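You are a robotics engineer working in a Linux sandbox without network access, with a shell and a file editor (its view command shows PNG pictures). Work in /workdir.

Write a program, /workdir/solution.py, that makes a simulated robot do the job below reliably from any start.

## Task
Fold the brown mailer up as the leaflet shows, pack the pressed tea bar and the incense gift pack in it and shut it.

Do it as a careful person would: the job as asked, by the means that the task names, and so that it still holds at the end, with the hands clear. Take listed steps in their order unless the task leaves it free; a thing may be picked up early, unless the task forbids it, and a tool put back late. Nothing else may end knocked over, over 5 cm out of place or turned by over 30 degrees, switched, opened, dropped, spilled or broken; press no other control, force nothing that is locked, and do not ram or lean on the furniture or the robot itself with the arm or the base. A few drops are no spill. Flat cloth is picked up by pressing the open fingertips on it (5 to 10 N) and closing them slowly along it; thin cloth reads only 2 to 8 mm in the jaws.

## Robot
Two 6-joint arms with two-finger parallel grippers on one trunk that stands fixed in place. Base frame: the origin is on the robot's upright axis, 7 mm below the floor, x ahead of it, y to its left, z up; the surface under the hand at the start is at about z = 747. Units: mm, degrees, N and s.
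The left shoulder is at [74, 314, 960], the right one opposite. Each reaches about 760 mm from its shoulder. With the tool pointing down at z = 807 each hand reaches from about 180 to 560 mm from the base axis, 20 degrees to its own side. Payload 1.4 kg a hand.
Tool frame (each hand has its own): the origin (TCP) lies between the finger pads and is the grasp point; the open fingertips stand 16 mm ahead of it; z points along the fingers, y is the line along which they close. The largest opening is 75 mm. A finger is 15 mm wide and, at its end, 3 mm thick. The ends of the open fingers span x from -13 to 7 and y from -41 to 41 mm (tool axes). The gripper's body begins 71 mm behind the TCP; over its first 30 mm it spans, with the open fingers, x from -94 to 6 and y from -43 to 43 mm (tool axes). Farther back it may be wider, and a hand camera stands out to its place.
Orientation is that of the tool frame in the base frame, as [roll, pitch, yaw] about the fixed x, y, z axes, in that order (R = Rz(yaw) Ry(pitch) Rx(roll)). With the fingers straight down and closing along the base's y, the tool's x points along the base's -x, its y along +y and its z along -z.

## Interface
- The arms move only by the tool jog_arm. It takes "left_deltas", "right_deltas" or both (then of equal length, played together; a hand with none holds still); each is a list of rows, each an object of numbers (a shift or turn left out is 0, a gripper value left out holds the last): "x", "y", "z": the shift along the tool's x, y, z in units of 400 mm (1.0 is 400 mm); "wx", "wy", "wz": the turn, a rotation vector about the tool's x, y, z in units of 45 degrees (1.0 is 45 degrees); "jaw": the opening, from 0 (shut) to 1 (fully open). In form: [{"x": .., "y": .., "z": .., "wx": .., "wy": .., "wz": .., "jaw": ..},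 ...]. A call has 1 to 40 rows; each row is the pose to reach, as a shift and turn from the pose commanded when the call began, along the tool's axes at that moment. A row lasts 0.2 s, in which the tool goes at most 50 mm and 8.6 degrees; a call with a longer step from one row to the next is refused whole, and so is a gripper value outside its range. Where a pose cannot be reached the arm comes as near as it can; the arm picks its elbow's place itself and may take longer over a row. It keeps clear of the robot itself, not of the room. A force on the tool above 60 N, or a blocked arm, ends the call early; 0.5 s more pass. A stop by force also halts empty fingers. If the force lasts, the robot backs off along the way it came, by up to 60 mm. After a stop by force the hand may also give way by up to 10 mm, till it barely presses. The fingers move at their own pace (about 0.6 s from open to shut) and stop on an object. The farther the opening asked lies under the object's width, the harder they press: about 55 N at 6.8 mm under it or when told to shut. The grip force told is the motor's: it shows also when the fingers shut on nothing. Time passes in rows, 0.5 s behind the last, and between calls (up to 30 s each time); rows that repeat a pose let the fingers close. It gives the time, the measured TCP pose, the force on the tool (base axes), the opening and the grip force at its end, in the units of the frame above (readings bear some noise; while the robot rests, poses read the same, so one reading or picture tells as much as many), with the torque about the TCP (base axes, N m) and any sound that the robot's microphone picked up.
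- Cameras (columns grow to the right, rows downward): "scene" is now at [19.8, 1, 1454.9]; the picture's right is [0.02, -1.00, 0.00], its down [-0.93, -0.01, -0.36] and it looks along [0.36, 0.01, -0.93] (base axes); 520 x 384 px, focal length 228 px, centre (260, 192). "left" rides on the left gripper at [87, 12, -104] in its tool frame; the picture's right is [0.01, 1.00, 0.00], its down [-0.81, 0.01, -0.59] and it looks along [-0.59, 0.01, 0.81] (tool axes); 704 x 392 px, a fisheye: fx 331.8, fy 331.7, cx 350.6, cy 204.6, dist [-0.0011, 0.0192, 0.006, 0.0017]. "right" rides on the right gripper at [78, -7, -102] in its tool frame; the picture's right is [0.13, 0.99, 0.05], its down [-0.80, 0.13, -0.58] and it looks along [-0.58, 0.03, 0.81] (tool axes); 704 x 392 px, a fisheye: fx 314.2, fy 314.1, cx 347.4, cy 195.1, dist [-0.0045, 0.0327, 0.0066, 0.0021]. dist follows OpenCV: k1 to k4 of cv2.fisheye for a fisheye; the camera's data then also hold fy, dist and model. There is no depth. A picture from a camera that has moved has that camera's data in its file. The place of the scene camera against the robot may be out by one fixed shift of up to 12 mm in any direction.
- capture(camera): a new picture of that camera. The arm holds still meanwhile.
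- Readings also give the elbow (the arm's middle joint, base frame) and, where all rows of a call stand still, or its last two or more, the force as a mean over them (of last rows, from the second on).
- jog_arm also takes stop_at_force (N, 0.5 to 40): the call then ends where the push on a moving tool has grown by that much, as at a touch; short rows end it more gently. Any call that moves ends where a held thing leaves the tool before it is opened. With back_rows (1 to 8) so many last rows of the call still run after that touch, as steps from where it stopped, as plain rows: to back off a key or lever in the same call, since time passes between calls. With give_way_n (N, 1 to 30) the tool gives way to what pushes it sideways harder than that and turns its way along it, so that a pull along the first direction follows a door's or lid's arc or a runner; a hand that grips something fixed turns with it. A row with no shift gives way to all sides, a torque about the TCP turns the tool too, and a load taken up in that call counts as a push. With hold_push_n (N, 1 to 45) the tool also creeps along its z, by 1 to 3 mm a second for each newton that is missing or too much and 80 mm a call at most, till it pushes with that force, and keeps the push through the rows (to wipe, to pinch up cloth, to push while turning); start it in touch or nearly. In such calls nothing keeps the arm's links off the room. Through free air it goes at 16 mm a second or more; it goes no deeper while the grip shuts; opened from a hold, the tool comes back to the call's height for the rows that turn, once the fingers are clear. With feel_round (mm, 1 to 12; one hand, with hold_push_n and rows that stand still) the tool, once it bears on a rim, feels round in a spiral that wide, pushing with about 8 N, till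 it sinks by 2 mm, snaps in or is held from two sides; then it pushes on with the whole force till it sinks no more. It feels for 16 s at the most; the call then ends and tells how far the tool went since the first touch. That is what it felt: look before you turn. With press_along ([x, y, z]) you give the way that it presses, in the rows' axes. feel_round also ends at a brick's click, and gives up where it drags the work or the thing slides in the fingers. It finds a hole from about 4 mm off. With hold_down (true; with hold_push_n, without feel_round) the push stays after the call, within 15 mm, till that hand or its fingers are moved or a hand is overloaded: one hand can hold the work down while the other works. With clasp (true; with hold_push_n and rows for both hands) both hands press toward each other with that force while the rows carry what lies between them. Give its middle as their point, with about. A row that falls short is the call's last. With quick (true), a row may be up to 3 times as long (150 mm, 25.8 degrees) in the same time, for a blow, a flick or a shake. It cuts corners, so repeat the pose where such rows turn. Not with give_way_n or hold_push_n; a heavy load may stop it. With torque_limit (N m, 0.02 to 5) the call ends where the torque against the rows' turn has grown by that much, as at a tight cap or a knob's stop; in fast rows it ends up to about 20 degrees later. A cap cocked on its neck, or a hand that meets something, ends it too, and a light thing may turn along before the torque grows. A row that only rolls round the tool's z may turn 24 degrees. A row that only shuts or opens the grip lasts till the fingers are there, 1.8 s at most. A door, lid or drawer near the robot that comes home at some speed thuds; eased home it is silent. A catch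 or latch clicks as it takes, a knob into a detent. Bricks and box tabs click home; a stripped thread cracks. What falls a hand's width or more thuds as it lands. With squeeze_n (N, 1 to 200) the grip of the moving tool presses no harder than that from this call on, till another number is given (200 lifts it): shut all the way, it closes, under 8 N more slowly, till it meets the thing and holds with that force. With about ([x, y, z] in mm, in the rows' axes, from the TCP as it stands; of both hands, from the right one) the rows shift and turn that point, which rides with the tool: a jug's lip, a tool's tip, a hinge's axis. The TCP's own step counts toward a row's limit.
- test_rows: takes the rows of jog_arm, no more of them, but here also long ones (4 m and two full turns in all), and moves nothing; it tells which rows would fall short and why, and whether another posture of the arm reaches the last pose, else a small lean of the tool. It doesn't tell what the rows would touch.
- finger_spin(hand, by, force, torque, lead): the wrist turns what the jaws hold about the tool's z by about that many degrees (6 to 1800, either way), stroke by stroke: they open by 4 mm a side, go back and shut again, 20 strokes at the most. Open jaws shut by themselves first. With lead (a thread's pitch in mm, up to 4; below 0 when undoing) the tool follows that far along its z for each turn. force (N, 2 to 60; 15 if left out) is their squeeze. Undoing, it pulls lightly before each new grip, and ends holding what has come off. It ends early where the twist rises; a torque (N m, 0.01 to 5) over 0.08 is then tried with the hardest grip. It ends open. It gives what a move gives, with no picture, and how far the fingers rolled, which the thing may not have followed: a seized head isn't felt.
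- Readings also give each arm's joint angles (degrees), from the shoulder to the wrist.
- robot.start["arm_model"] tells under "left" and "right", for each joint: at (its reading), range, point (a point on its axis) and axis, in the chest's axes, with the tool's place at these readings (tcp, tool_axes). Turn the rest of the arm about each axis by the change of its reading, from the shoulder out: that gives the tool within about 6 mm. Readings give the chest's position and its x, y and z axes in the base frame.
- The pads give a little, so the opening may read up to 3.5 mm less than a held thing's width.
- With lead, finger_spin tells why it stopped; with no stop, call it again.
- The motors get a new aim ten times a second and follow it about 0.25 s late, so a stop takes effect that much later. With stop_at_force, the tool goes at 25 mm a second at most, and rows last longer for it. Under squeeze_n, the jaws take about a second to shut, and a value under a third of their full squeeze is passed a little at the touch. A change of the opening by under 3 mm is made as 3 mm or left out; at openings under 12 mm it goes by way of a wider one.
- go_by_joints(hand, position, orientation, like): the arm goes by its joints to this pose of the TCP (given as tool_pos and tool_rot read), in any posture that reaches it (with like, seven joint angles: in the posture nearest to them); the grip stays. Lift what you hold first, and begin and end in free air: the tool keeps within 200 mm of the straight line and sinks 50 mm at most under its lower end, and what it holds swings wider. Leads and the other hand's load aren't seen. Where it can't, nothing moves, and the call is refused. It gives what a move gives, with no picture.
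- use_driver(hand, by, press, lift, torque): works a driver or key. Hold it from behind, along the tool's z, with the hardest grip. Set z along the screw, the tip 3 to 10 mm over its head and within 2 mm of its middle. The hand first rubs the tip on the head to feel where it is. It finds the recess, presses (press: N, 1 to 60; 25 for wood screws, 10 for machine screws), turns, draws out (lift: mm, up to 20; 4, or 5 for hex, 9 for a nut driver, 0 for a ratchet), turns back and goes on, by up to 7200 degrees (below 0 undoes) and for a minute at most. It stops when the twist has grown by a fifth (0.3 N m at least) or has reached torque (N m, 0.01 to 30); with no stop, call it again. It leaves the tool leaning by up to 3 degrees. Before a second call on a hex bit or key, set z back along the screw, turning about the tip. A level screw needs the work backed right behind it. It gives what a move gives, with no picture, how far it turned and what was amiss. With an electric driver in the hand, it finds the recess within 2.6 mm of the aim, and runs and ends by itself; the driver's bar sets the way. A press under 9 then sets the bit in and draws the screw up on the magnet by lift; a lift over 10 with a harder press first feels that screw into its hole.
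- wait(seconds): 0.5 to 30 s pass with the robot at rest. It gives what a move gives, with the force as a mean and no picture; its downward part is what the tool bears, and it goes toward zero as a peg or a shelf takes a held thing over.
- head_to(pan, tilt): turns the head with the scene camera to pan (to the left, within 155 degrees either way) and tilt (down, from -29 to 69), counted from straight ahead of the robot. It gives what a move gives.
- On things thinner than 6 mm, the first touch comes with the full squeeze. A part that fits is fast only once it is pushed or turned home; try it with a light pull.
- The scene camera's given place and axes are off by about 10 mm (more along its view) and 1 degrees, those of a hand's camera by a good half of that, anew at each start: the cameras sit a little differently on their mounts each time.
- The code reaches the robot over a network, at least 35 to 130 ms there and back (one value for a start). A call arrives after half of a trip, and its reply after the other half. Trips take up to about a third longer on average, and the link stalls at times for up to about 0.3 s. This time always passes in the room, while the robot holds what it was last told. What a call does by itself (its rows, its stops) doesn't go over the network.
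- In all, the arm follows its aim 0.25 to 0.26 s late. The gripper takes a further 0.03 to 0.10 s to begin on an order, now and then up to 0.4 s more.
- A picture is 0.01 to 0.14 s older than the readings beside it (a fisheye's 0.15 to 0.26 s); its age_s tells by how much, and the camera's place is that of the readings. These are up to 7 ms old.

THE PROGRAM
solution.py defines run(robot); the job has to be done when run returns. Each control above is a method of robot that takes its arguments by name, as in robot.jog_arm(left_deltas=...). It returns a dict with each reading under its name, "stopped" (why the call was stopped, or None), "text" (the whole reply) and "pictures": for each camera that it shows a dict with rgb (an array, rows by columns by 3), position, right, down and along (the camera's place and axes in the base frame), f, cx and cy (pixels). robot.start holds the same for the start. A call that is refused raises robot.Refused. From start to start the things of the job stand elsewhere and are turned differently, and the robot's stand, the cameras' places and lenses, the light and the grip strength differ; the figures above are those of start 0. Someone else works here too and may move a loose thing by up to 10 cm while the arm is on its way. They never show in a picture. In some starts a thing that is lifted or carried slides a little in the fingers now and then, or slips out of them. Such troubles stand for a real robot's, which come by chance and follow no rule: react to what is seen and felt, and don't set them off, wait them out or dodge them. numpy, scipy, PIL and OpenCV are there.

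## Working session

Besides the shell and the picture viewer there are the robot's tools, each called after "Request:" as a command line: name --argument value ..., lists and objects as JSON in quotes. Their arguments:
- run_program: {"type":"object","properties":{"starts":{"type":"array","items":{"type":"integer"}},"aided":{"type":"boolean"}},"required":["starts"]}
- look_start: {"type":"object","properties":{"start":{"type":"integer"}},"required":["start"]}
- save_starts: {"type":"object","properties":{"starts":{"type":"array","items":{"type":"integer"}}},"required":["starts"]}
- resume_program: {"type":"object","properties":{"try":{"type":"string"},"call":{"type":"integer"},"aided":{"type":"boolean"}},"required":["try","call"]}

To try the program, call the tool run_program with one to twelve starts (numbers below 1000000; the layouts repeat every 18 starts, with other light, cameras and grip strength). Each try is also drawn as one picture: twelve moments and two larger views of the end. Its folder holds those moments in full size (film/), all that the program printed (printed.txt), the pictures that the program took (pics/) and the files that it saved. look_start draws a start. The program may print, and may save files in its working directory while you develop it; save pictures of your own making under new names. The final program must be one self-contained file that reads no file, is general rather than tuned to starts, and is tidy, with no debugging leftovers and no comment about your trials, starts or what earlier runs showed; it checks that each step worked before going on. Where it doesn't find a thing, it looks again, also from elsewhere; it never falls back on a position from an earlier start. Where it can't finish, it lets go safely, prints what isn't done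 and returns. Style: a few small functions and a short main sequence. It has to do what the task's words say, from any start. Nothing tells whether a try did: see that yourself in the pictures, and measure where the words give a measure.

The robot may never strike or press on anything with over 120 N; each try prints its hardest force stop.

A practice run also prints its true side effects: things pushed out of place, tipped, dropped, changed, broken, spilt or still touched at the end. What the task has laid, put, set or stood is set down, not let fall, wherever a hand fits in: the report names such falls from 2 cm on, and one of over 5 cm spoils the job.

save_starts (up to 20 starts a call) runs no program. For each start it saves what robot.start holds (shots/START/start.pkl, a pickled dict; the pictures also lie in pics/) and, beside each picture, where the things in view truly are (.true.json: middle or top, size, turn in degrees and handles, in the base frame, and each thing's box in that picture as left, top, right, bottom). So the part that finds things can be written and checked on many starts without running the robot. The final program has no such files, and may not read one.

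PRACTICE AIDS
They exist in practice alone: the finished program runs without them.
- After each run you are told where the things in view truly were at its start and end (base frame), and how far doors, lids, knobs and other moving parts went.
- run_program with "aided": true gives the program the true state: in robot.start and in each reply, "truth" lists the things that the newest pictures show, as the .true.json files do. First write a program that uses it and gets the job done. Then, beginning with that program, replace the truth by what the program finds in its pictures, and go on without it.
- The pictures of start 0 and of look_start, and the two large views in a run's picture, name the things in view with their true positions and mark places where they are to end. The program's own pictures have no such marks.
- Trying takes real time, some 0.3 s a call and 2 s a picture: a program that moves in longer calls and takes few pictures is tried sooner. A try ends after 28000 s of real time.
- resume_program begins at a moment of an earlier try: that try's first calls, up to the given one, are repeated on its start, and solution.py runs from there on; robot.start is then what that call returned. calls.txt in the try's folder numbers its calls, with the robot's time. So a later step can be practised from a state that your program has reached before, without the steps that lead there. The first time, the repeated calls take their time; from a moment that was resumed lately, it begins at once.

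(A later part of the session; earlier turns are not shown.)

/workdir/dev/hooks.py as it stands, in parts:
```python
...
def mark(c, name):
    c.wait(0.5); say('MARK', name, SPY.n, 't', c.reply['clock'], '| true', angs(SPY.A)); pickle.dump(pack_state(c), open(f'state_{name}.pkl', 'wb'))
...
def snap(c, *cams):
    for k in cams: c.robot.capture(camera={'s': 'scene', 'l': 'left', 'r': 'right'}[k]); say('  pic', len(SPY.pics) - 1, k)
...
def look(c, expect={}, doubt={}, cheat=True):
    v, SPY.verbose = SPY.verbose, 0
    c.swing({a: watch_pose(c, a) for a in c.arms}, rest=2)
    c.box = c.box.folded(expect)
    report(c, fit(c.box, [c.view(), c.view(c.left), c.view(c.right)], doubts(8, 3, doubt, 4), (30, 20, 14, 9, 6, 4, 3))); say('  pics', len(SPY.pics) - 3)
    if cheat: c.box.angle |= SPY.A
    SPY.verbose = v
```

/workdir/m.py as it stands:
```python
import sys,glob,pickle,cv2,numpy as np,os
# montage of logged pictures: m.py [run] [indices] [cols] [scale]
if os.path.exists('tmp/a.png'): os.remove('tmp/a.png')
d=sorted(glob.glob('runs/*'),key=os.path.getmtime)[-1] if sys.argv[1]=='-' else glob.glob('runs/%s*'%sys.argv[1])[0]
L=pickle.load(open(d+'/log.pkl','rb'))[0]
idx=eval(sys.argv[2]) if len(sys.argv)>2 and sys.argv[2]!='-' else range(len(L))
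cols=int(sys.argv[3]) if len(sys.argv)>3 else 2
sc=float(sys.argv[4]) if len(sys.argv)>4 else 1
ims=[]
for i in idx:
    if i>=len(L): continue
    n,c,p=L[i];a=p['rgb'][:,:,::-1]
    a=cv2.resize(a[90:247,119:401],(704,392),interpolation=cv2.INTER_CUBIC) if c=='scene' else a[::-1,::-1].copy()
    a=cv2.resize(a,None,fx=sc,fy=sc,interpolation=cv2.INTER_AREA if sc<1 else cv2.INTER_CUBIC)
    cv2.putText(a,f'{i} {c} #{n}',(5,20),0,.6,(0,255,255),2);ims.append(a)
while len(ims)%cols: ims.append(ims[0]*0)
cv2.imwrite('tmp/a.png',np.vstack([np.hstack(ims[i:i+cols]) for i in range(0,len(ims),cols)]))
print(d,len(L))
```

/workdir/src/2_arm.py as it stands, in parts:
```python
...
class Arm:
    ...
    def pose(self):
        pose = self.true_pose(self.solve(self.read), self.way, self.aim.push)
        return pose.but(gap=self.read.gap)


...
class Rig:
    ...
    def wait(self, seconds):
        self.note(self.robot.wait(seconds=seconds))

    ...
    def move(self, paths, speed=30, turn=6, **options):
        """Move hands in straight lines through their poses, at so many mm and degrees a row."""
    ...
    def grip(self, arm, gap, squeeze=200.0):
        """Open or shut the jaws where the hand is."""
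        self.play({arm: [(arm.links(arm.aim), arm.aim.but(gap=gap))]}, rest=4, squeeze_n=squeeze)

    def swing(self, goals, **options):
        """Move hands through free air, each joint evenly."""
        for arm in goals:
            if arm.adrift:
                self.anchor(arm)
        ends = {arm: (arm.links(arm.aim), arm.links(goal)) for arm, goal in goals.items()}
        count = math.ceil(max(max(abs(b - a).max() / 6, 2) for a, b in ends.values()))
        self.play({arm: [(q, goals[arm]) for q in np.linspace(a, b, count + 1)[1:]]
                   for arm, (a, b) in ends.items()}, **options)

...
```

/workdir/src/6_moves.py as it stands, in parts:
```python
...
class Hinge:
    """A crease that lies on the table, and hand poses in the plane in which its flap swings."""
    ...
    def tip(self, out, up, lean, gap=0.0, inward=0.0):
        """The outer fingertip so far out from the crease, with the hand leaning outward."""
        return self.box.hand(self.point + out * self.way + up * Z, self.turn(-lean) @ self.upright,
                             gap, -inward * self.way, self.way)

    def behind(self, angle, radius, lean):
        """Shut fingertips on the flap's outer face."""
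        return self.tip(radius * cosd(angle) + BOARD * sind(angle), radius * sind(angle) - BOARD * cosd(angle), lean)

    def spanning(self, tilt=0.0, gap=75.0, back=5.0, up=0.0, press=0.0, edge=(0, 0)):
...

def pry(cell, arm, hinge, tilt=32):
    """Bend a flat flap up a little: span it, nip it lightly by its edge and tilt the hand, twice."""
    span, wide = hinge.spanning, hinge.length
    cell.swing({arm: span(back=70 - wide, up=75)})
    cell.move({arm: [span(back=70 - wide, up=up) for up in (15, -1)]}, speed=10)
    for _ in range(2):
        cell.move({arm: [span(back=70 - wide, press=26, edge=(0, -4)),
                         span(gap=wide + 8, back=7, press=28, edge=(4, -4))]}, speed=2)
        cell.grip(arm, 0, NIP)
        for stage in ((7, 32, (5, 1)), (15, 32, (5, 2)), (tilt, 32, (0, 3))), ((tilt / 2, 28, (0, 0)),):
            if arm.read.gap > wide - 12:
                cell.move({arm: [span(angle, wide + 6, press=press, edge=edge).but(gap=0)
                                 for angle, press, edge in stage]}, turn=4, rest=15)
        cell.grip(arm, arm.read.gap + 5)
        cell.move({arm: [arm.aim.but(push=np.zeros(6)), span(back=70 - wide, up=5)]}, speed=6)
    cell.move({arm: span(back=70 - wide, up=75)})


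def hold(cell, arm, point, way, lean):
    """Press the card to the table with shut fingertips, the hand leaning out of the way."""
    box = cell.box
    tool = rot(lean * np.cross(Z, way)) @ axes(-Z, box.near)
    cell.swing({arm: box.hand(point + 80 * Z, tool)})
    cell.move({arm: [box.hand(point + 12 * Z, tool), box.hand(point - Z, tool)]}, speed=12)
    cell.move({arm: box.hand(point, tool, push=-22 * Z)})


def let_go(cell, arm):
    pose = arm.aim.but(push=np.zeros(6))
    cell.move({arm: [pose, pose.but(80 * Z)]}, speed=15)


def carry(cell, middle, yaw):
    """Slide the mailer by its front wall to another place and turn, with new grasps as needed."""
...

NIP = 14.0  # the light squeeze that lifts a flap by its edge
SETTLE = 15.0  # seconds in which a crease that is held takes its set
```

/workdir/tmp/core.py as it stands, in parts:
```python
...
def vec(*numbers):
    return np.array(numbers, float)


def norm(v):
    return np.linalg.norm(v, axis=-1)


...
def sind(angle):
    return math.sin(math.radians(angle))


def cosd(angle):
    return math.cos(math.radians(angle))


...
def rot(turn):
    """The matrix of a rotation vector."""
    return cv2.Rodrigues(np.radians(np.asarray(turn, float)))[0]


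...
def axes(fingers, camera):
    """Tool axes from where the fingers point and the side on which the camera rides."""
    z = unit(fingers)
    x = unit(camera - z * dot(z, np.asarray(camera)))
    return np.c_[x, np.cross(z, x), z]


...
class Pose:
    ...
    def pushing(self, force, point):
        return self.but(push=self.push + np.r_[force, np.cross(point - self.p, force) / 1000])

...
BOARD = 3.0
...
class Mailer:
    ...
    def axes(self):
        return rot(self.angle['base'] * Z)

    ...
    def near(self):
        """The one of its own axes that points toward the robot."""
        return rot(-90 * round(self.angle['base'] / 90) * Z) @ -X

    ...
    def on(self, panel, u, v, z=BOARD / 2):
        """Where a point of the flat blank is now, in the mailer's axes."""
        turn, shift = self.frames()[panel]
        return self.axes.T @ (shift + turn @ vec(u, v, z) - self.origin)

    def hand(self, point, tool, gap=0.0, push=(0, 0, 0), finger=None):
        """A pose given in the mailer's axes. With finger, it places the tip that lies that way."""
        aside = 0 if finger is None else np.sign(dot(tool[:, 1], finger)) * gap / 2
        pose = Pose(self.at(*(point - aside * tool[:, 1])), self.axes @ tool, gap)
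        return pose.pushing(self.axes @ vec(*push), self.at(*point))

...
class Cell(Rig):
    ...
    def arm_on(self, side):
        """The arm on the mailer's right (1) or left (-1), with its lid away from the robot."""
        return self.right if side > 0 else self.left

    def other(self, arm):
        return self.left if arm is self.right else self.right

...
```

```bash
cd /workdir && python3 - <<'EOF'
p='/workdir/src/6_moves.py'; s=open(p).read()
s=s.replace('''    def behind(self, angle, radius, lean):
        """Shut fingertips on the flap's outer face."""
        return self.tip(radius * cosd(angle) + BOARD * sind(angle), radius * sind(angle) - BOARD * cosd(angle), lean)
''','''    def behind(self, angle, radius, force=0.0, lean=48.0):
        """Shut fingertips pushing on the flap's outer face."""
        turn = self.turn(angle)
        return self.box.hand(self.point + turn @ (radius * self.way - BOARD * Z),
                             self.turn(-lean) @ self.upright, push=force * turn @ Z)
''')
s=s.replace("def pry(cell, arm, hinge, tilt=32):","def pry(cell, arm, hinge, tilt=30, strokes=1):").replace("for _ in range(2):\n        cell.move({arm: [span(back","for _ in range(strokes):\n        cell.move({arm: [span(back").replace("-6, 4))","-6, 4), 2)").replace(" the hand, twice."," the hand.")
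s=s.replace('''NIP = 14''','''def sideways_arm(cell, way):
    """The arm on the side to which one of the mailer's directions points."""
    return cell.left if cell.box.axes[1] @ way > 0 else cell.right


def overfold_wall(cell, wall):
    """Fold the front or back wall far past upright, so that it springs back to standing."""
    box = cell.box
    hinge = Hinge(box, wall, 25 * box.near[0])
    arm = sideways_arm(cell, hinge.way)
    spot, lean = (30, 50) if wall == 'front' else (-8, 28)
    hold(cell, cell.other(arm), vec(hinge.point[0], spot, BOARD), -hinge.way, lean)
    rest = box.angle[wall]
    if rest < 20:
        cell.swing({arm: hinge.tip(228, 70, 48)})
        cell.move({arm: [hinge.tip(224, 2, 48), hinge.tip(205, 2, 48)]}, speed=8)
        for stage in ((15, 202, 0, 52), (30, 195, 1, 70), (40, 150, 1, 72), (50, 110, 2, 72), (70, 52, 3, 66)):
            cell.move({arm: hinge.behind(*stage)}, speed=12)
    else:
        cell.swing({arm: hinge.tip(75, 70, 55)})
        cell.move({arm: [hinge.tip(70, 30, 55), hinge.behind(rest, 45, 0, 55)]}, speed=12)
    for angle in (90, 105, 120, 138):
        cell.move({arm: hinge.behind(angle, 46, angle / 20, 55)}, speed=8)
    cell.insist(arm)
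    cell.wait(SETTLE)
    cell.move({arm: [hinge.behind(110, 46, 3, 55), hinge.behind(80, 46, 0, 55), hinge.tip(90, 50, 60)]}, speed=10)
    let_go(cell, cell.other(arm))


NIP = 14''')
open(p,'w').write(s)
p='/workdir/src/2_arm.py'; s=open(p).read()
s=s.replace('''    def swing(self''','''    def insist(self, arm, most=16.0):
        """Push harder, up to so many newtons, while something holds the hand back from its aim."""
        for _ in range(4):
            miss = arm.aim.p - arm.pose.p
            harder = arm.aim.pushing(0.3 * miss, arm.aim.p)
            if norm(miss) < 2 or norm(harder.push[:3]) > most:
                return
            self.move({arm: harder})

    def swing(self''')
open(p,'w').write(s)
EOF
cat > dev/t6.py <<'EOF'
def trial(c):
    SPY.verbose=1
    overfold_wall(c,'front'); look(c,{'front':84},{'front':10})
    SPY.verbose=0
    pry(c,c.left,Hinge(c.box,'tuck'),28)
    SPY.verbose=1
    overfold_wall(c,'back')
    look(c,{'back':84,'tuck':15},{'back':15,'lid':15,'tuck':10})
    mark(c,'back')
    carry(c,vec(440,0),-90)
    mark(c,'away')
EOF
./mk t6 027 side
```

```text
resume 027_start17 91
```

Request:
resume_program --try "027_start17" --call 91 --aided true

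```text
start 17: the program ran to its end; ended at 406 s after 76 calls; force stops 0; side effects: none; picture: runs/028_start17/film.png
truly, at the start (base frame, mm): brown mailer middle [395.0, 37.0, 735.0], turned -88.0 degrees; pressed tea bar middle [402.0, 321.0, 743.0], turned -76.0 degrees; brown mailer inside top [399.0, 37.0, 736.0], turned -88.0 degrees; incense gift pack middle [464.0, -356.0, 742.0], turned -45.0 degrees; brown mailer right inner wall middle [402.0, -156.0, 735.0], turned to 0.0 degrees (shut 90.0, open 0.0); brown mailer left outer wall middle [391.0, 165.0, 735.0], turned to -0.0 degrees (shut 90.0, open 0.0); brown mailer right wall top middle [401.0, -124.0, 735.0], turned to 0.0 degrees (shut 90.0, open 0.0); brown mailer left wall top middle [390.0, 198.0, 735.0], turned to 0.0 degrees (shut 90.0, open 0.0); brown mailer left front ear middle [309.0, 153.0, 735.0], turned to -0.0 degrees (shut 90.0, open 0.0); brown mailer right outer wall middle [400.0, -91.0, 735.0], turned to -0.0 degrees (shut 90.0, open 0.0); brown mailer left inner wall middle [388.0, 230.0, 735.0], turned to 0.0 degrees (shut 90.0, open 0.0); brown mailer right front ear middle [317.0, -84.0, 735.0], turned to -0.0 degrees (shut 90.0, open 0.0); brown mailer left back ear middle [473.0, 158.0, 735.0], turned to 0.0 degrees (shut 90.0, open 0.0); brown mailer right back ear middle [482.0, -79.0, 735.0], turned to 0.0 degrees (shut 90.0, open 0.0); brown mailer front wall middle [312.0, 34.0, 735.0], turned to 0.0 degrees (shut 90.0, open 0.0); brown mailer back wall middle [479.0, 40.0, 735.0], turned to -0.0 degrees (shut 90.0, open 0.0)
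truly, at the end (base frame, mm): brown mailer middle [407.0, 3.0, 735.0], turned -90.0 degrees; pressed tea bar middle [402.0, 321.0, 743.0], turned -76.0 degrees; brown mailer inside top [411.0, 3.0, 736.0], turned -90.0 degrees; incense gift pack middle [464.0, -356.0, 742.0], turned -45.0 degrees; brown mailer right inner wall middle [407.0, -190.0, 735.0], turned to -0.0 degrees (shut 90.0, open 0.0); brown mailer left inner wall middle [407.0, 196.0, 735.0], turned to -0.0 degrees (shut 90.0, open 0.0); brown mailer right front ear middle [349.0, -116.0, 763.0], turned to -0.9 degrees (shut 90.0, open 0.0); brown mailer left front ear middle [348.0, 121.0, 763.0], turned to -0.9 degrees (shut 90.0, open 0.0); brown mailer right wall top middle [407.0, -158.0, 735.0], turned to -0.0 degrees (shut 90.0, open 0.0); brown mailer left wall top middle [407.0, 164.0, 735.0], turned to -0.0 degrees (shut 90.0, open 0.0); brown mailer right outer wall middle [407.0, -125.0, 735.0], turned to 0.2 degrees (shut 90.0, open 0.0); brown mailer left outer wall middle [407.0, 131.0, 735.0], turned to 0.1 degrees (shut 90.0, open 0.0); brown mailer right back ear middle [475.0, -116.0, 759.0], turned to 0.0 degrees (shut 90.0, open 0.0); brown mailer left back ear middle [474.0, 121.0, 760.0], turned to 0.6 degrees (shut 90.0, open 0.0); brown mailer left lid wing middle [516.0, 111.0, 832.0], turned to 0.5 degrees (shut 90.0, open 0.0); brown mailer right lid wing middle [517.0, -106.0, 832.0], turned to 0.0 degrees (shut 90.0, open 0.0)
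truly, parts that move: brown mailer right inner wall turns from 90 (shut) to 0 (open) degrees: 0 at the start, 0 to 0 on the way, -0 at the end; brown mailer left outer wall turns from 90 (shut) to 0 (open) degrees: -0 at the start, -0 to 0.7 on the way, 0.1 at the end; brown mailer right wall top turns from 90 (shut) to 0 (open) degrees: 0 at the start, 0 to 0 on the way, -0 at the end; brown mailer left wall top turns from 90 (shut) to 0 (open) degrees: 0 at the start, 0 to 0 on the way, -0 at the end; brown mailer left front ear turns from 90 (shut) to 0 (open) degrees: -0 at the start, -6.5 to -0 on the way, -0.9 at the end; brown mailer right outer wall turns from 90 (shut) to 0 (open) degrees: -0 at the start, -0 to 0.3 on the way, 0.2 at the end; brown mailer left inner wall turns from 90 (shut) to 0 (open) degrees: 0 at the start, 0 to 0 on the way, -0 at the end; brown mailer right front ear turns from 90 (shut) to 0 (open) degrees: -0 at the start, -6.5 to -0 on the way, -0.9 at the end
```

```bash
cd /workdir && ./o 75
```

```text
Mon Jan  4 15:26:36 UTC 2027
/workdir/runs/028_start17
93 l[-24.7  31.   82.4] F[-2  2  0] g0.0/42 | F=67 M(395, -37, 735, -1, 0)
94 l[-25.1  29.    4.5] F[-2  1  2] g0.0/42 | 
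95 l[-28.6  31.8  -1.8] F[ 1 -1 19] g0.0/43 | 
96 r[ -21.9 -129.7   69.7] F[0 1 0] g0.0/45 | 
97 r[-27.3 -73.6  40.2] F[ 2 -1 -2] g0.0/44 | 
98 r[-27.8 -53.8  48. ] F[ 2 -3 -3] g0.0/44 | F=94
99 r[-27.2 -43.2  44.6] F[ 0 -3  0] g0.0/44 | F=107
100 r[-28.6 -32.5  39.9] F[ 0 -3  4] g0.0/45 | F=121
101 r[-28.7 -22.4  32.6] F[-2 -5  6] g0.0/45 | F=136 Lfe=-2 Rfe=-2
102 r[-28.5 -21.9  33.2] F[-3 -5  6] g0.0/44 | Lfe=-3 Rfe=-3
103 r[-28.2 -22.   32.7] F[-6 -4  5] g0.0/45 | F=137 Lfe=-5 Rfe=-5
104 r[-26.  -21.3  33. ] F[-2 -6  5] g0.0/45 | Lfe=-6 Rfe=-6
105 r[-21.9 -20.8  33.8] F[-3 -4  4] g0.0/44 | F=138
106 | 
107 r[ -25.8 -146.5   52.5] F[-1  2  1] g0.0/45 | F=82 Lfe=-1 Rfe=-1
108 l[-26.9  24.4  89.8] F[ 0  0 -2] g0.0/43 | 
  fit 711 origin [387.3 -38.7 730.7] err [-7.7 -1.7] 0.7 | F=83 Lw=2 | true F=82
  pics 0
122 r[-25.   -7.2  83.2] F[-3 -1  1] g0.0/45 | Tk=13 M(395, -43, 735, -1, 0)
123 r[-27.5  -6.7   3.4] F[0 0 2] g0.0/44 | 
124 r[-29.7 -11.5  -1.2] F[ 2  2 19] g0.0/44 | 
125 l[-27.7 282.9  69.8] F[ 0 -1  1] g0.0/44 | 
126 l[-26.2 257.4   2.3] F[1 3 0] g0.0/44 | 
127 l[-25.5 252.1  48.5] F[-1  0 -2] g0.0/44 | Tk=15 B=7 Lid=6
128 l[-24.4 227.8  93.3] F[-1  0  0] g0.0/44 | Tk=19 B=16 Lid=13
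129 l[-24.  171.5  98.7] F[ 0  1 -2] g0.0/44 | Tk=15 B=31
130 l[-26.5 128.7  83.5] F[ 0  3 -2] g0.0/45 | Lid=10 B=42
131 l[-22.   76.9  51.6] F[0 5 1] g0.0/44 | B=63 Lid=1
132 l[-21.7  50.3  58.7] F[-1  4  1] g0.0/44 | B=91
133 l[-25.5  43.1  46.1] F[0 4 2] g0.0/45 | B=100
134 l[-26.3  37.2  36.7] F[-1  6  3] g0.0/45 | B=110 Lid=-1 Tk=14
135 l[-26.   35.4  27.3] F[-3 12  9] g0.0/44 | B=118 Lid=-10
136 l[-25.2  26.   32.6] F[ 0 10  3] g0.0/44 | B=116 Lid=-9 Tk=9 M(395, -51, 735, 0, 0)
137 l[-25.   26.3  31.3] F[-3 12  4] g0.0/45 | 
138 l[-24.5  21.4  33.7] F[ 0 13  0] g0.0/44 | Lid=-10 M(396, -55, 735, 0, 0)
139 | B=117
140 l[-23.4 147.6  48.9] F[-1 -1  1] g0.0/44 | B=65 Lid=-1 Tk=10
141 r[-26.7  -3.9  85.7] F[ 0  0 -1] g0.0/44 | 
  fit 497 origin [388.1 -55.5 730.7] err [-7.9 -0.5] 0.3 | F=82 B=67 Lid=-5 Tk=13 | true F=82 B=64 Tk=10
  pics 3
146 | 
MARK back 146 t 354.9 | true F=82 B=64 Tk=10
147 l[-46.6 327.1 170.7] F[-1  0 -1] g74.6/0 | 
148 l[-137.1  457.1  231.4] F[-2  0 -1] g74.6/0 | 
149 r[ 24.6 -56.7  82.9] F[-2 -3  0] g69.8/0 | 
150 r[ 24.2 -56.   17.1] F[-2 -1  0] g1.9/58 | F=90 B=63
151 r[-37.2   6.8  18.8] F[ 2  1 -1] g1.9/58 | B=62 M(405, -11, 735, -75, 0)
152 r[ 26.2 -57.6  83. ] F[ 1 -1 -1] g60.0/0 | F=82 M(404, -11, 735, -75, 0)
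  fit 902 origin [396.9 -12.  730.7] err [-7.1 -1. ] 0.4 | yaw=-75 F=82 B=63 Tk=11 Rfe=-3 | true F=82 B=62 Tk=10
  pics 6
157 r[ 233.9 -122.5  168.6] F[-1  3  1] g74.9/0 | 
158 r[ 335.6 -244.4  229.5] F[-1 -1 -1] g74.9/0 | 
159 l[-24.9 -60.   82.9] F[-4 -2  0] g69.6/0 | 
160 l[-27.8 -53.1  17.7] F[-2 -2  0] g1.9/58 | F=89 B=61
161 l[-51.2 -40.6  19.6] F[ 3  2 -1] g1.9/58 | F=88 M(407, 3, 736, -90, 1)
162 l[-24.1 -59.8  81.3] F[0 0 0] g59.8/0 | F=82 M(407, 3, 735, -90, 0)
  fit 719 origin [398.9   1.3 730.7] err [-8.1 -1.7] 0.2 | yaw=-90 F=82 B=61 Tk=11 | true F=82 B=61 Tk=10
  pics 9
167 | 
MARK away 167 t 406.3 | true F=82 B=61 Tk=10
END 167 | true F=82 B=61 Tk=10
```

```bash
cd /workdir
python3 - <<'EOF'
p='/workdir/src/6_moves.py'; s=open(p).read()
s=s.replace('''def hold(cell, arm, point, way, lean):''','''def leaning(box, way, lean, forward=0.0):
    """Tool axes with the camera toward the robot and the hand leaning one way and forward."""
    return rot(lean * np.cross(Z, way)) @ rot(forward * np.cross(Z, box.near)) @ axes(-Z, box.near)


def hold(cell, arm, point, way, lean, forward=0.0):''')
s=s.replace("    tool = rot(lean * np.cross(Z, way)) @ axes(-Z, box.near)\n    cell.swing","    tool = leaning(box, way, lean, forward)\n    cell.swing")
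s=s.replace('''NIP = 14''','''def fold_ear(cell, name, side):
    box, arm, ear = cell.box, cell.arm_on(side), (name, side)
    end = 1 if name == 'back ear' else -1

    def behind(angle, radius=36, off=0, up=0):
        folded = box.folded({ear: angle})
        tool = leaning(box, side * X, 45, (30 if end > 0 else 12) * np.clip(angle / 100, 0, 1))
        point, inner = (folded.on(ear, side * (95 + radius), end * 82, z) for z in (0, 1))
        reach = abs((inner - point) @ tool) @ (6, 2.5, 0) + off
        return box.hand(point - reach * (inner - point) + up * Z, tool, push=(inner - point) * angle / 60 * (off == 0))
    rest = box.angle[ear]
    cell.swing({arm: behind(rest, 85, 22, 30)})
    cell.move({arm: behind(rest, 36, 22)}, speed=12)
    for angle in (30, 60, 90, 115, 135):
        cell.move({arm: behind(angle)}, speed=8)
    cell.wait(SETTLE)
    cell.move({arm: [behind(110), behind(80, 36, 3), behind(90, 45, 70, 10)]}, speed=10)


def roll_side(cell, side):
    box, arm = cell.box, cell.arm_on(side)
    hinge = Hinge(box, ('outer', side), -20, forward=12)

    def astride(u, z, gap, lean=0):
        return box.hand(vec(side * u, -20, z), leaning(box, side * X, lean, 12), gap, finger=-side * X)
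    cell.move({arm: hinge.tip(138, 50, 48)})
    cell.move({arm: [hinge.tip(134, 3, 48), hinge.tip(111, 3, 48)]}, speed=8)
    for stage in ((15, 108, 0, 52), (35, 102, 1, 60), (55, 90, 1, 60), (80, 90, 2, 48)):
        cell.move({arm: hinge.behind(*stage)}, speed=12)
    for stage in ((85, 100, 20, 30), (62, 88, 50, 15), (52, 64, 62), (56, 42, 56), (66, 28, 40), (80, 20, 22), (88, 18, 10)):
        cell.move({arm: astride(*stage)}, speed=6)
        if stage[1] in (64, 18): snap(cell, arm.name[0])  #DEV
    cell.grip(arm, 0, 20)
    cell.wait(3)
    cell.move({arm: [astride(75, 18, 40), astride(75, 110, 40)]}, speed=10)


NIP = 14''')
open(p,'w').write(s)
EOF
cat > dev/t7.py <<'EOF'
def do_side(c,side):
    arm=c.arm_on(side)
    SPY.verbose=0
    pry(c,arm,Hinge(c.box,('inner',side),-22,forward=10),30)
    hold(c,c.other(arm),vec(-35*side,-28,3),-side*X,20,6)
    SPY.verbose=1
    fold_ear(c,'back ear',side); fold_ear(c,'front ear',side); snap(c,arm.name[0],'s')
    mark(c,'ears%d'%side)
    roll_side(c,side); snap(c,arm.name[0])
    let_go(c,c.other(arm))
    look(c,{(n,side):88 for n in ('front ear','back ear','outer','top','inner')},{})
    mark(c,'side%d'%side)
def trial(c):
    do_side(c,1)
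EOF
./mk t7 028 away
```

```text
resume 028_start17 167
```

Request:
resume_program --try "028_start17" --call 167 --aided true

```text
start 17: the program ran to its end; ended at 542 s after 59 calls; force stops 0; side effects: none; picture: runs/029_start17/film.png
truly, at the start (base frame, mm): brown mailer middle [395.0, 37.0, 735.0], turned -88.0 degrees; pressed tea bar middle [402.0, 321.0, 743.0], turned -76.0 degrees; brown mailer inside top [399.0, 37.0, 736.0], turned -88.0 degrees; incense gift pack middle [464.0, -356.0, 742.0], turned -45.0 degrees; brown mailer right inner wall middle [402.0, -156.0, 735.0], turned to 0.0 degrees (shut 90.0, open 0.0); brown mailer left outer wall middle [391.0, 165.0, 735.0], turned to -0.0 degrees (shut 90.0, open 0.0); brown mailer right wall top middle [401.0, -124.0, 735.0], turned to 0.0 degrees (shut 90.0, open 0.0); brown mailer left wall top middle [390.0, 198.0, 735.0], turned to 0.0 degrees (shut 90.0, open 0.0); brown mailer left front ear middle [309.0, 153.0, 735.0], turned to -0.0 degrees (shut 90.0, open 0.0); brown mailer right outer wall middle [400.0, -91.0, 735.0], turned to -0.0 degrees (shut 90.0, open 0.0); brown mailer left inner wall middle [388.0, 230.0, 735.0], turned to 0.0 degrees (shut 90.0, open 0.0); brown mailer right front ear middle [317.0, -84.0, 735.0], turned to -0.0 degrees (shut 90.0, open 0.0); brown mailer left back ear middle [473.0, 158.0, 735.0], turned to 0.0 degrees (shut 90.0, open 0.0); brown mailer right back ear middle [482.0, -79.0, 735.0], turned to 0.0 degrees (shut 90.0, open 0.0); brown mailer front wall middle [312.0, 34.0, 735.0], turned to 0.0 degrees (shut 90.0, open 0.0); brown mailer back wall middle [479.0, 40.0, 735.0], turned to -0.0 degrees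 (shut 90.0, open 0.0)
truly, at the end (base frame, mm): brown mailer middle [407.0, 5.0, 735.0], turned -90.0 degrees; pressed tea bar middle [402.0, 321.0, 743.0], turned -76.0 degrees; brown mailer inside top [411.0, 5.0, 736.0], turned -90.0 degrees; incense gift pack middle [464.0, -356.0, 742.0], turned -45.0 degrees; brown mailer left inner wall middle [408.0, 198.0, 735.0], turned to -0.0 degrees (shut 90.0, open 0.0); brown mailer right wall top middle [407.0, -130.0, 785.0], turned to 15.4 degrees (shut 90.0, open 0.0); brown mailer right inner wall middle [407.0, -113.0, 810.0], turned to 62.9 degrees (shut 90.0, open 0.0); brown mailer left front ear middle [344.0, 124.0, 761.0], turned to -0.9 degrees (shut 90.0, open 0.0); brown mailer left wall top middle [408.0, 166.0, 735.0], turned to -0.0 degrees (shut 90.0, open 0.0); brown mailer right outer wall middle [407.0, -111.0, 758.0], turned to 52.5 degrees (shut 90.0, open 0.0); brown mailer right front ear middle [366.0, -92.0, 769.0], turned to 83.1 degrees (shut 90.0, open 0.0); brown mailer left outer wall middle [407.0, 133.0, 735.0], turned to 0.0 degrees (shut 90.0, open 0.0); brown mailer left back ear middle [477.0, 124.0, 758.0], turned to 0.6 degrees (shut 90.0, open 0.0); brown mailer right back ear middle [457.0, -94.0, 771.0], turned to 78.7 degrees (shut 90.0, open 0.0); brown mailer left lid wing middle [525.0, 113.0, 827.0], turned to 0.5 degrees (shut 90.0, open 0.0); brown mailer right lid wing middle [524.0, -104.0, 827.0], turned to 0.0 degrees (shut 90.0, open 0.0)
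truly, parts that move: brown mailer right inner wall turns from 90 (shut) to 0 (open) degrees: 0 at the start, -0.7 to 108.5 on the way, 62.9 at the end; brown mailer left outer wall turns from 90 (shut) to 0 (open) degrees: -0 at the start, -0 to 0.3 on the way, 0 at the end; brown mailer right wall top turns from 90 (shut) to 0 (open) degrees: 0 at the start, 0 to 34.5 on the way, 15.4 at the end; brown mailer left wall top turns from 90 (shut) to 0 (open) degrees: 0 at the start, 0 to 0 on the way, -0 at the end; brown mailer left front ear turns from 90 (shut) to 0 (open) degrees: -0 at the start, -6.5 to -0 on the way, -0.9 at the end; brown mailer right outer wall turns from 90 (shut) to 0 (open) degrees: -0 at the start, -0.1 to 96.3 on the way, 52.5 at the end; brown mailer left inner wall turns from 90 (shut) to 0 (open) degrees: 0 at the start, 0 to 0 on the way, -0 at the end; brown mailer right front ear turns from 90 (shut) to 0 (open) degrees: -0 at the start, -6.5 to 139.4 on the way, 83.1 at the end
```

```bash
cd /workdir && ./o 75; python3 m.py - - 2 0.8
```

```text
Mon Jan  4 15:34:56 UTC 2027
/workdir/runs/029_start17
181 r[180.7  94.2  40.3] F[ 0 -3  0] g0.0/45 | F=82 Lfe=-1 B=60 Ri=12 M(407, 5, 735, -90, 0)
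182 r[128.   90.5  10.4] F[ 0 -1  2] g0.0/45 | Rfe=-1
183 r[131.1  57.3  28.4] F[ 1  4 -2] g0.0/44 | Rbe=28 B=65
184 r[120.   44.   37.9] F[ 0  2 -2] g0.0/44 | Rbe=55
185 r[98.9 34.3 42.9] F[ 0  3 -2] g0.0/45 | Rbe=91
186 r[81.1 36.9 41.9] F[ 2 -1  2] g0.0/45 | Rbe=116 B=60
187 r[71.2 47.7 41.1] F[ 1 -1  1] g0.0/45 | Rbe=132 B=53 Lid=-1
188 | 
189 r[173.3  26.   56.3] F[ 0  2 -2] g0.0/44 | Rbe=79
190 r[180.5 -87.7  55. ] F[ 0  0 -1] g0.0/45 | 
191 r[128.3 -92.3  23. ] F[1 0 2] g0.0/45 | 
192 r[131.6 -50.   28.9] F[ 0 -3  1] g0.0/44 | Rfe=27 F=91
193 r[116.3 -37.4  30.6] F[ 1  0 -2] g0.0/45 | Rfe=49
194 r[ 99.5 -26.4  32.7] F[1 2 0] g0.0/44 | Rfe=85 F=88
195 r[ 84.4 -27.3  33.2] F[ 1  1 -2] g0.0/44 | Rfe=115 F=76
196 r[ 72.  -35.3  32.4] F[ 0  2 -1] g0.0/44 | Rfe=139 F=71
197 | 
198 r[171.6 -10.4  44.8] F[ 0  0 -1] g0.0/44 | Rfe=83
  pic 0 r
  pic 1 s
201 | 
MARK ears1 201 t 502.2 | true F=71 B=52 Tk=10 Rfe=83 Rbe=79 Ri=12
202 r[236.5 -20.3  49.7] F[-1 -2  1] g0.0/44 | 
203 r[215.4 -22.8   1.8] F[5 0 0] g0.0/44 | Rt=1
204 r[209.9 -20.7  22. ] F[ 1  0 -2] g0.0/44 | Ri=17 Rt=6 Ro=5
205 r[181.1 -20.8  55.3] F[ 2  1 -1] g0.0/44 | Ri=22 Rt=10 Ro=23
206 r[152.1 -19.7  73.3] F[ 2  1 -1] g0.0/45 | Ri=19 Rt=7 Ro=48
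207 r[113.5 -19.6  93.6] F[ 1  1 -3] g0.0/44 | Ro=74
208 r[ 97.3 -19.8  94.2] F[ 0  0 -1] g19.9/0 | Ri=18 Rt=6 Rfe=89 Ro=89 Rbe=89
209 r[ 84.9 -18.3  86.1] F[ 3 -1  3] g49.9/0 | Ri=30 Rt=15 Rfe=109 Ro=96 Rbe=100
210 r[ 78.8 -18.2  69.8] F[ 2 -3  4] g61.7/0 | Rt=34 Ri=46 Rfe=108 Rbe=102
  pic 2 r
212 r[ 79.  -17.5  58.9] F[ 1 -2  9] g55.7/0 | Rt=23 Ri=74 Rbe=101
213 r[ 73.2 -17.7  54.8] F[ 2 -3 17] g40.3/0 | Rt=16 Ri=85 Rfe=106 Ro=96 Rbe=99
214 r[ 82.1 -17.7  57.4] F[ 2 -5 25] g25.2/17 | Rt=6 Ri=104 Rfe=92 Ro=91 Rbe=91
215 r[ 84.1 -18.3  59. ] F[ 4 -4 27] g18.2/48 | Rt=4 Ri=108 Rfe=90 Rbe=90
  pic 3 r
217 r[ 84.2 -18.1  58.5] F[ 3 -3 24] g18.0/17 | Rt=9 Ri=107 Rfe=91 B=54
218 | Rt=10 Ri=108 B=55
219 r[ 93.1 -21.6 110. ] F[ 2 -1 -1] g39.6/0 | Ri=63 Rt=15 Rfe=83 Ro=52 Rbe=79
  pic 4 r
221 l[-31.2 -27.3  83.3] F[ 1  1 -1] g0.0/41 | 
  fit 714 origin [400.2   2.5 730.7] err [-6.8 -2.5] 0.1 | yaw=-90 F=71 B=57 Tk=10 Rfe=88 Rbe=87 Ro=54 Rt=88 Ri=88 | true F=71 B=56 Tk=10 Rfe=83 Rbe=79 Ro=52 Rt=15 Ri=63
  pics 5
226 | 
MARK side1 226 t 541.8 | true F=71 B=56 Tk=10 Rfe=83 Rbe=79 Ro=52 Rt=15 Ri=63
END 226 | true F=71 B=56 Tk=10 Rfe=83 Rbe=79 Ro=52 Rt=15 Ri=63
runs/029_start17 8
```

View /workdir/tmp/a.png

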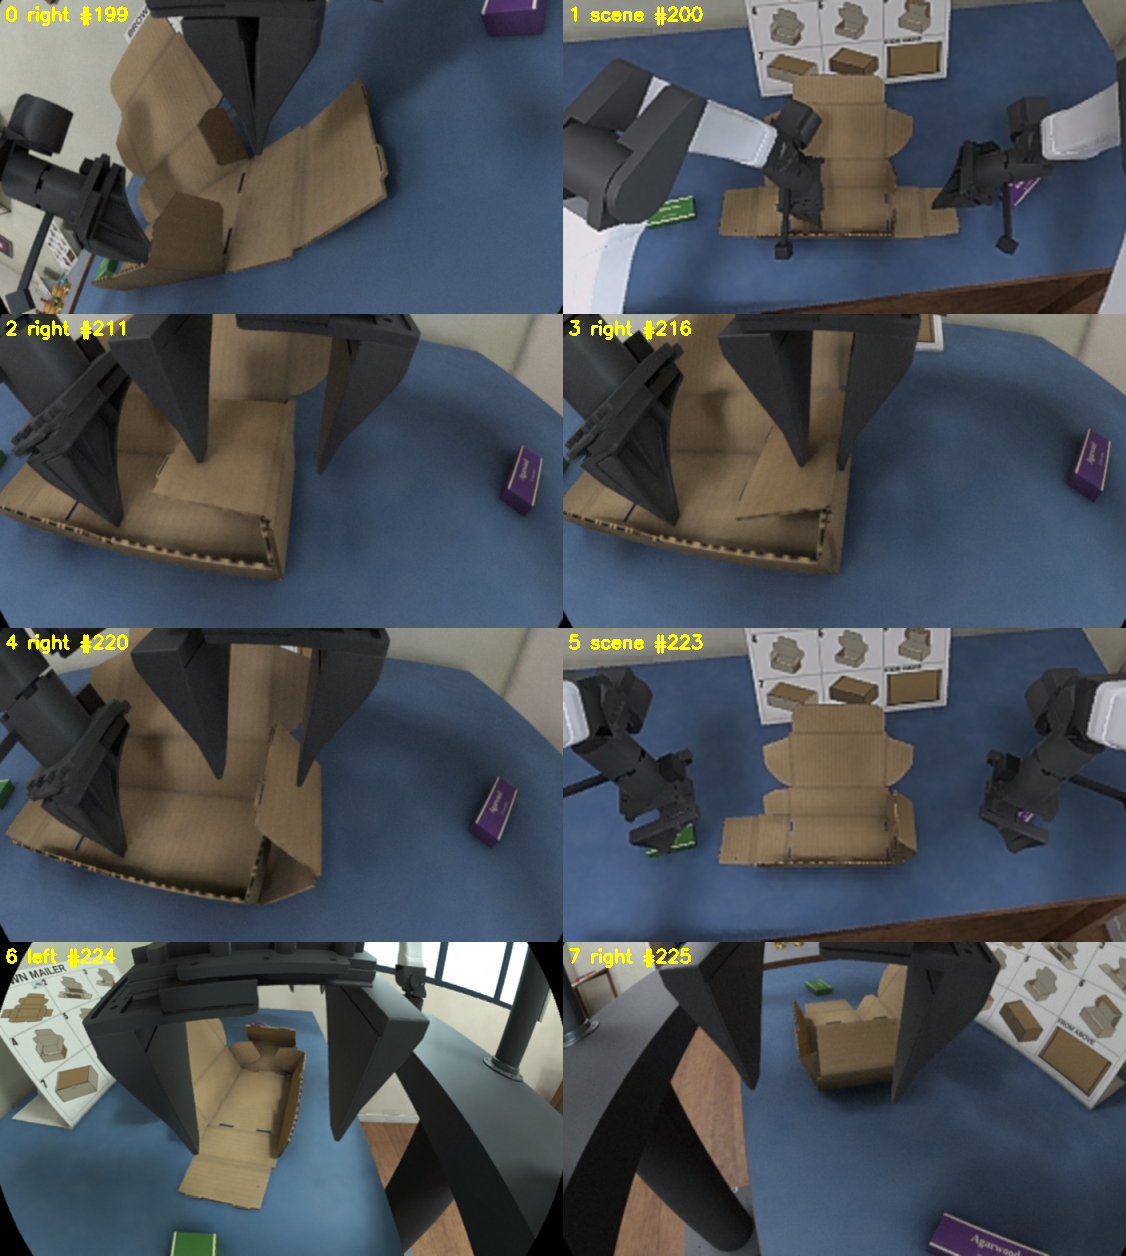

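```bash
cd /workdir && ls && wc -l src/*.py dev/*.py && cat mk o
```

```text
dev
dry.py
m.py
mk
o
pics
runs
shots
solution.py
src
start0
tmp
   98 src/1_math.py
  210 src/2_arm.py
  146 src/3_mailer.py
  208 src/4_vision.py
  147 src/5_cell.py
  213 src/6_moves.py
   13 dev/e1.py
   27 dev/e10.py
   29 dev/e2.py
   22 dev/e3.py
   25 dev/e4.py
   24 dev/e5.py
   34 dev/e6.py
   36 dev/e7.py
   20 dev/e8.py
   32 dev/e9.py
   20 dev/geo.py
   83 dev/hooks.py
   94 dev/lib0.py
  104 dev/lib1.py
   26 dev/t1.py
   24 dev/t2.py
   20 dev/t3.py
   56 dev/t4.py
   22 dev/t5.py
   11 dev/t6.py
   14 dev/t7.py
 1758 total
#!/usr/bin/env python3
# mk final | mk EXP [RUNDIR STATE]
import sys,glob,base64,zlib,pickle,os
os.chdir('/workdir')
s=''.join(open(f).read() for f in sorted(glob.glob('src/*.py')))
open('tmp/core.py','w').write(s)
if sys.argv[1]=='final': s=''.join(l for l in s.splitlines(True) if '#DEV' not in l)
else:
    st=None
    if len(sys.argv)>2:
        d=glob.glob('runs/%s*'%sys.argv[2])[0];b=open(f'{d}/state_{sys.argv[3]}.pkl','rb').read();st=base64.b64encode(zlib.compress(b));print('resume',d[5:],pickle.loads(b)['n'])
    s+=open('dev/hooks.py').read()+f'STATE = {st}\n'+open(f'dev/{sys.argv[1]}.py').read()
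compile(s,'solution.py','exec');open('solution.py','w').write(s)
#!/bin/bash
d=$(ls -dt /workdir/runs/* | head -1); date; echo $d; cat $d/out.txt | tail -n ${1:-80}; tail -5 $d/printed.txt
```

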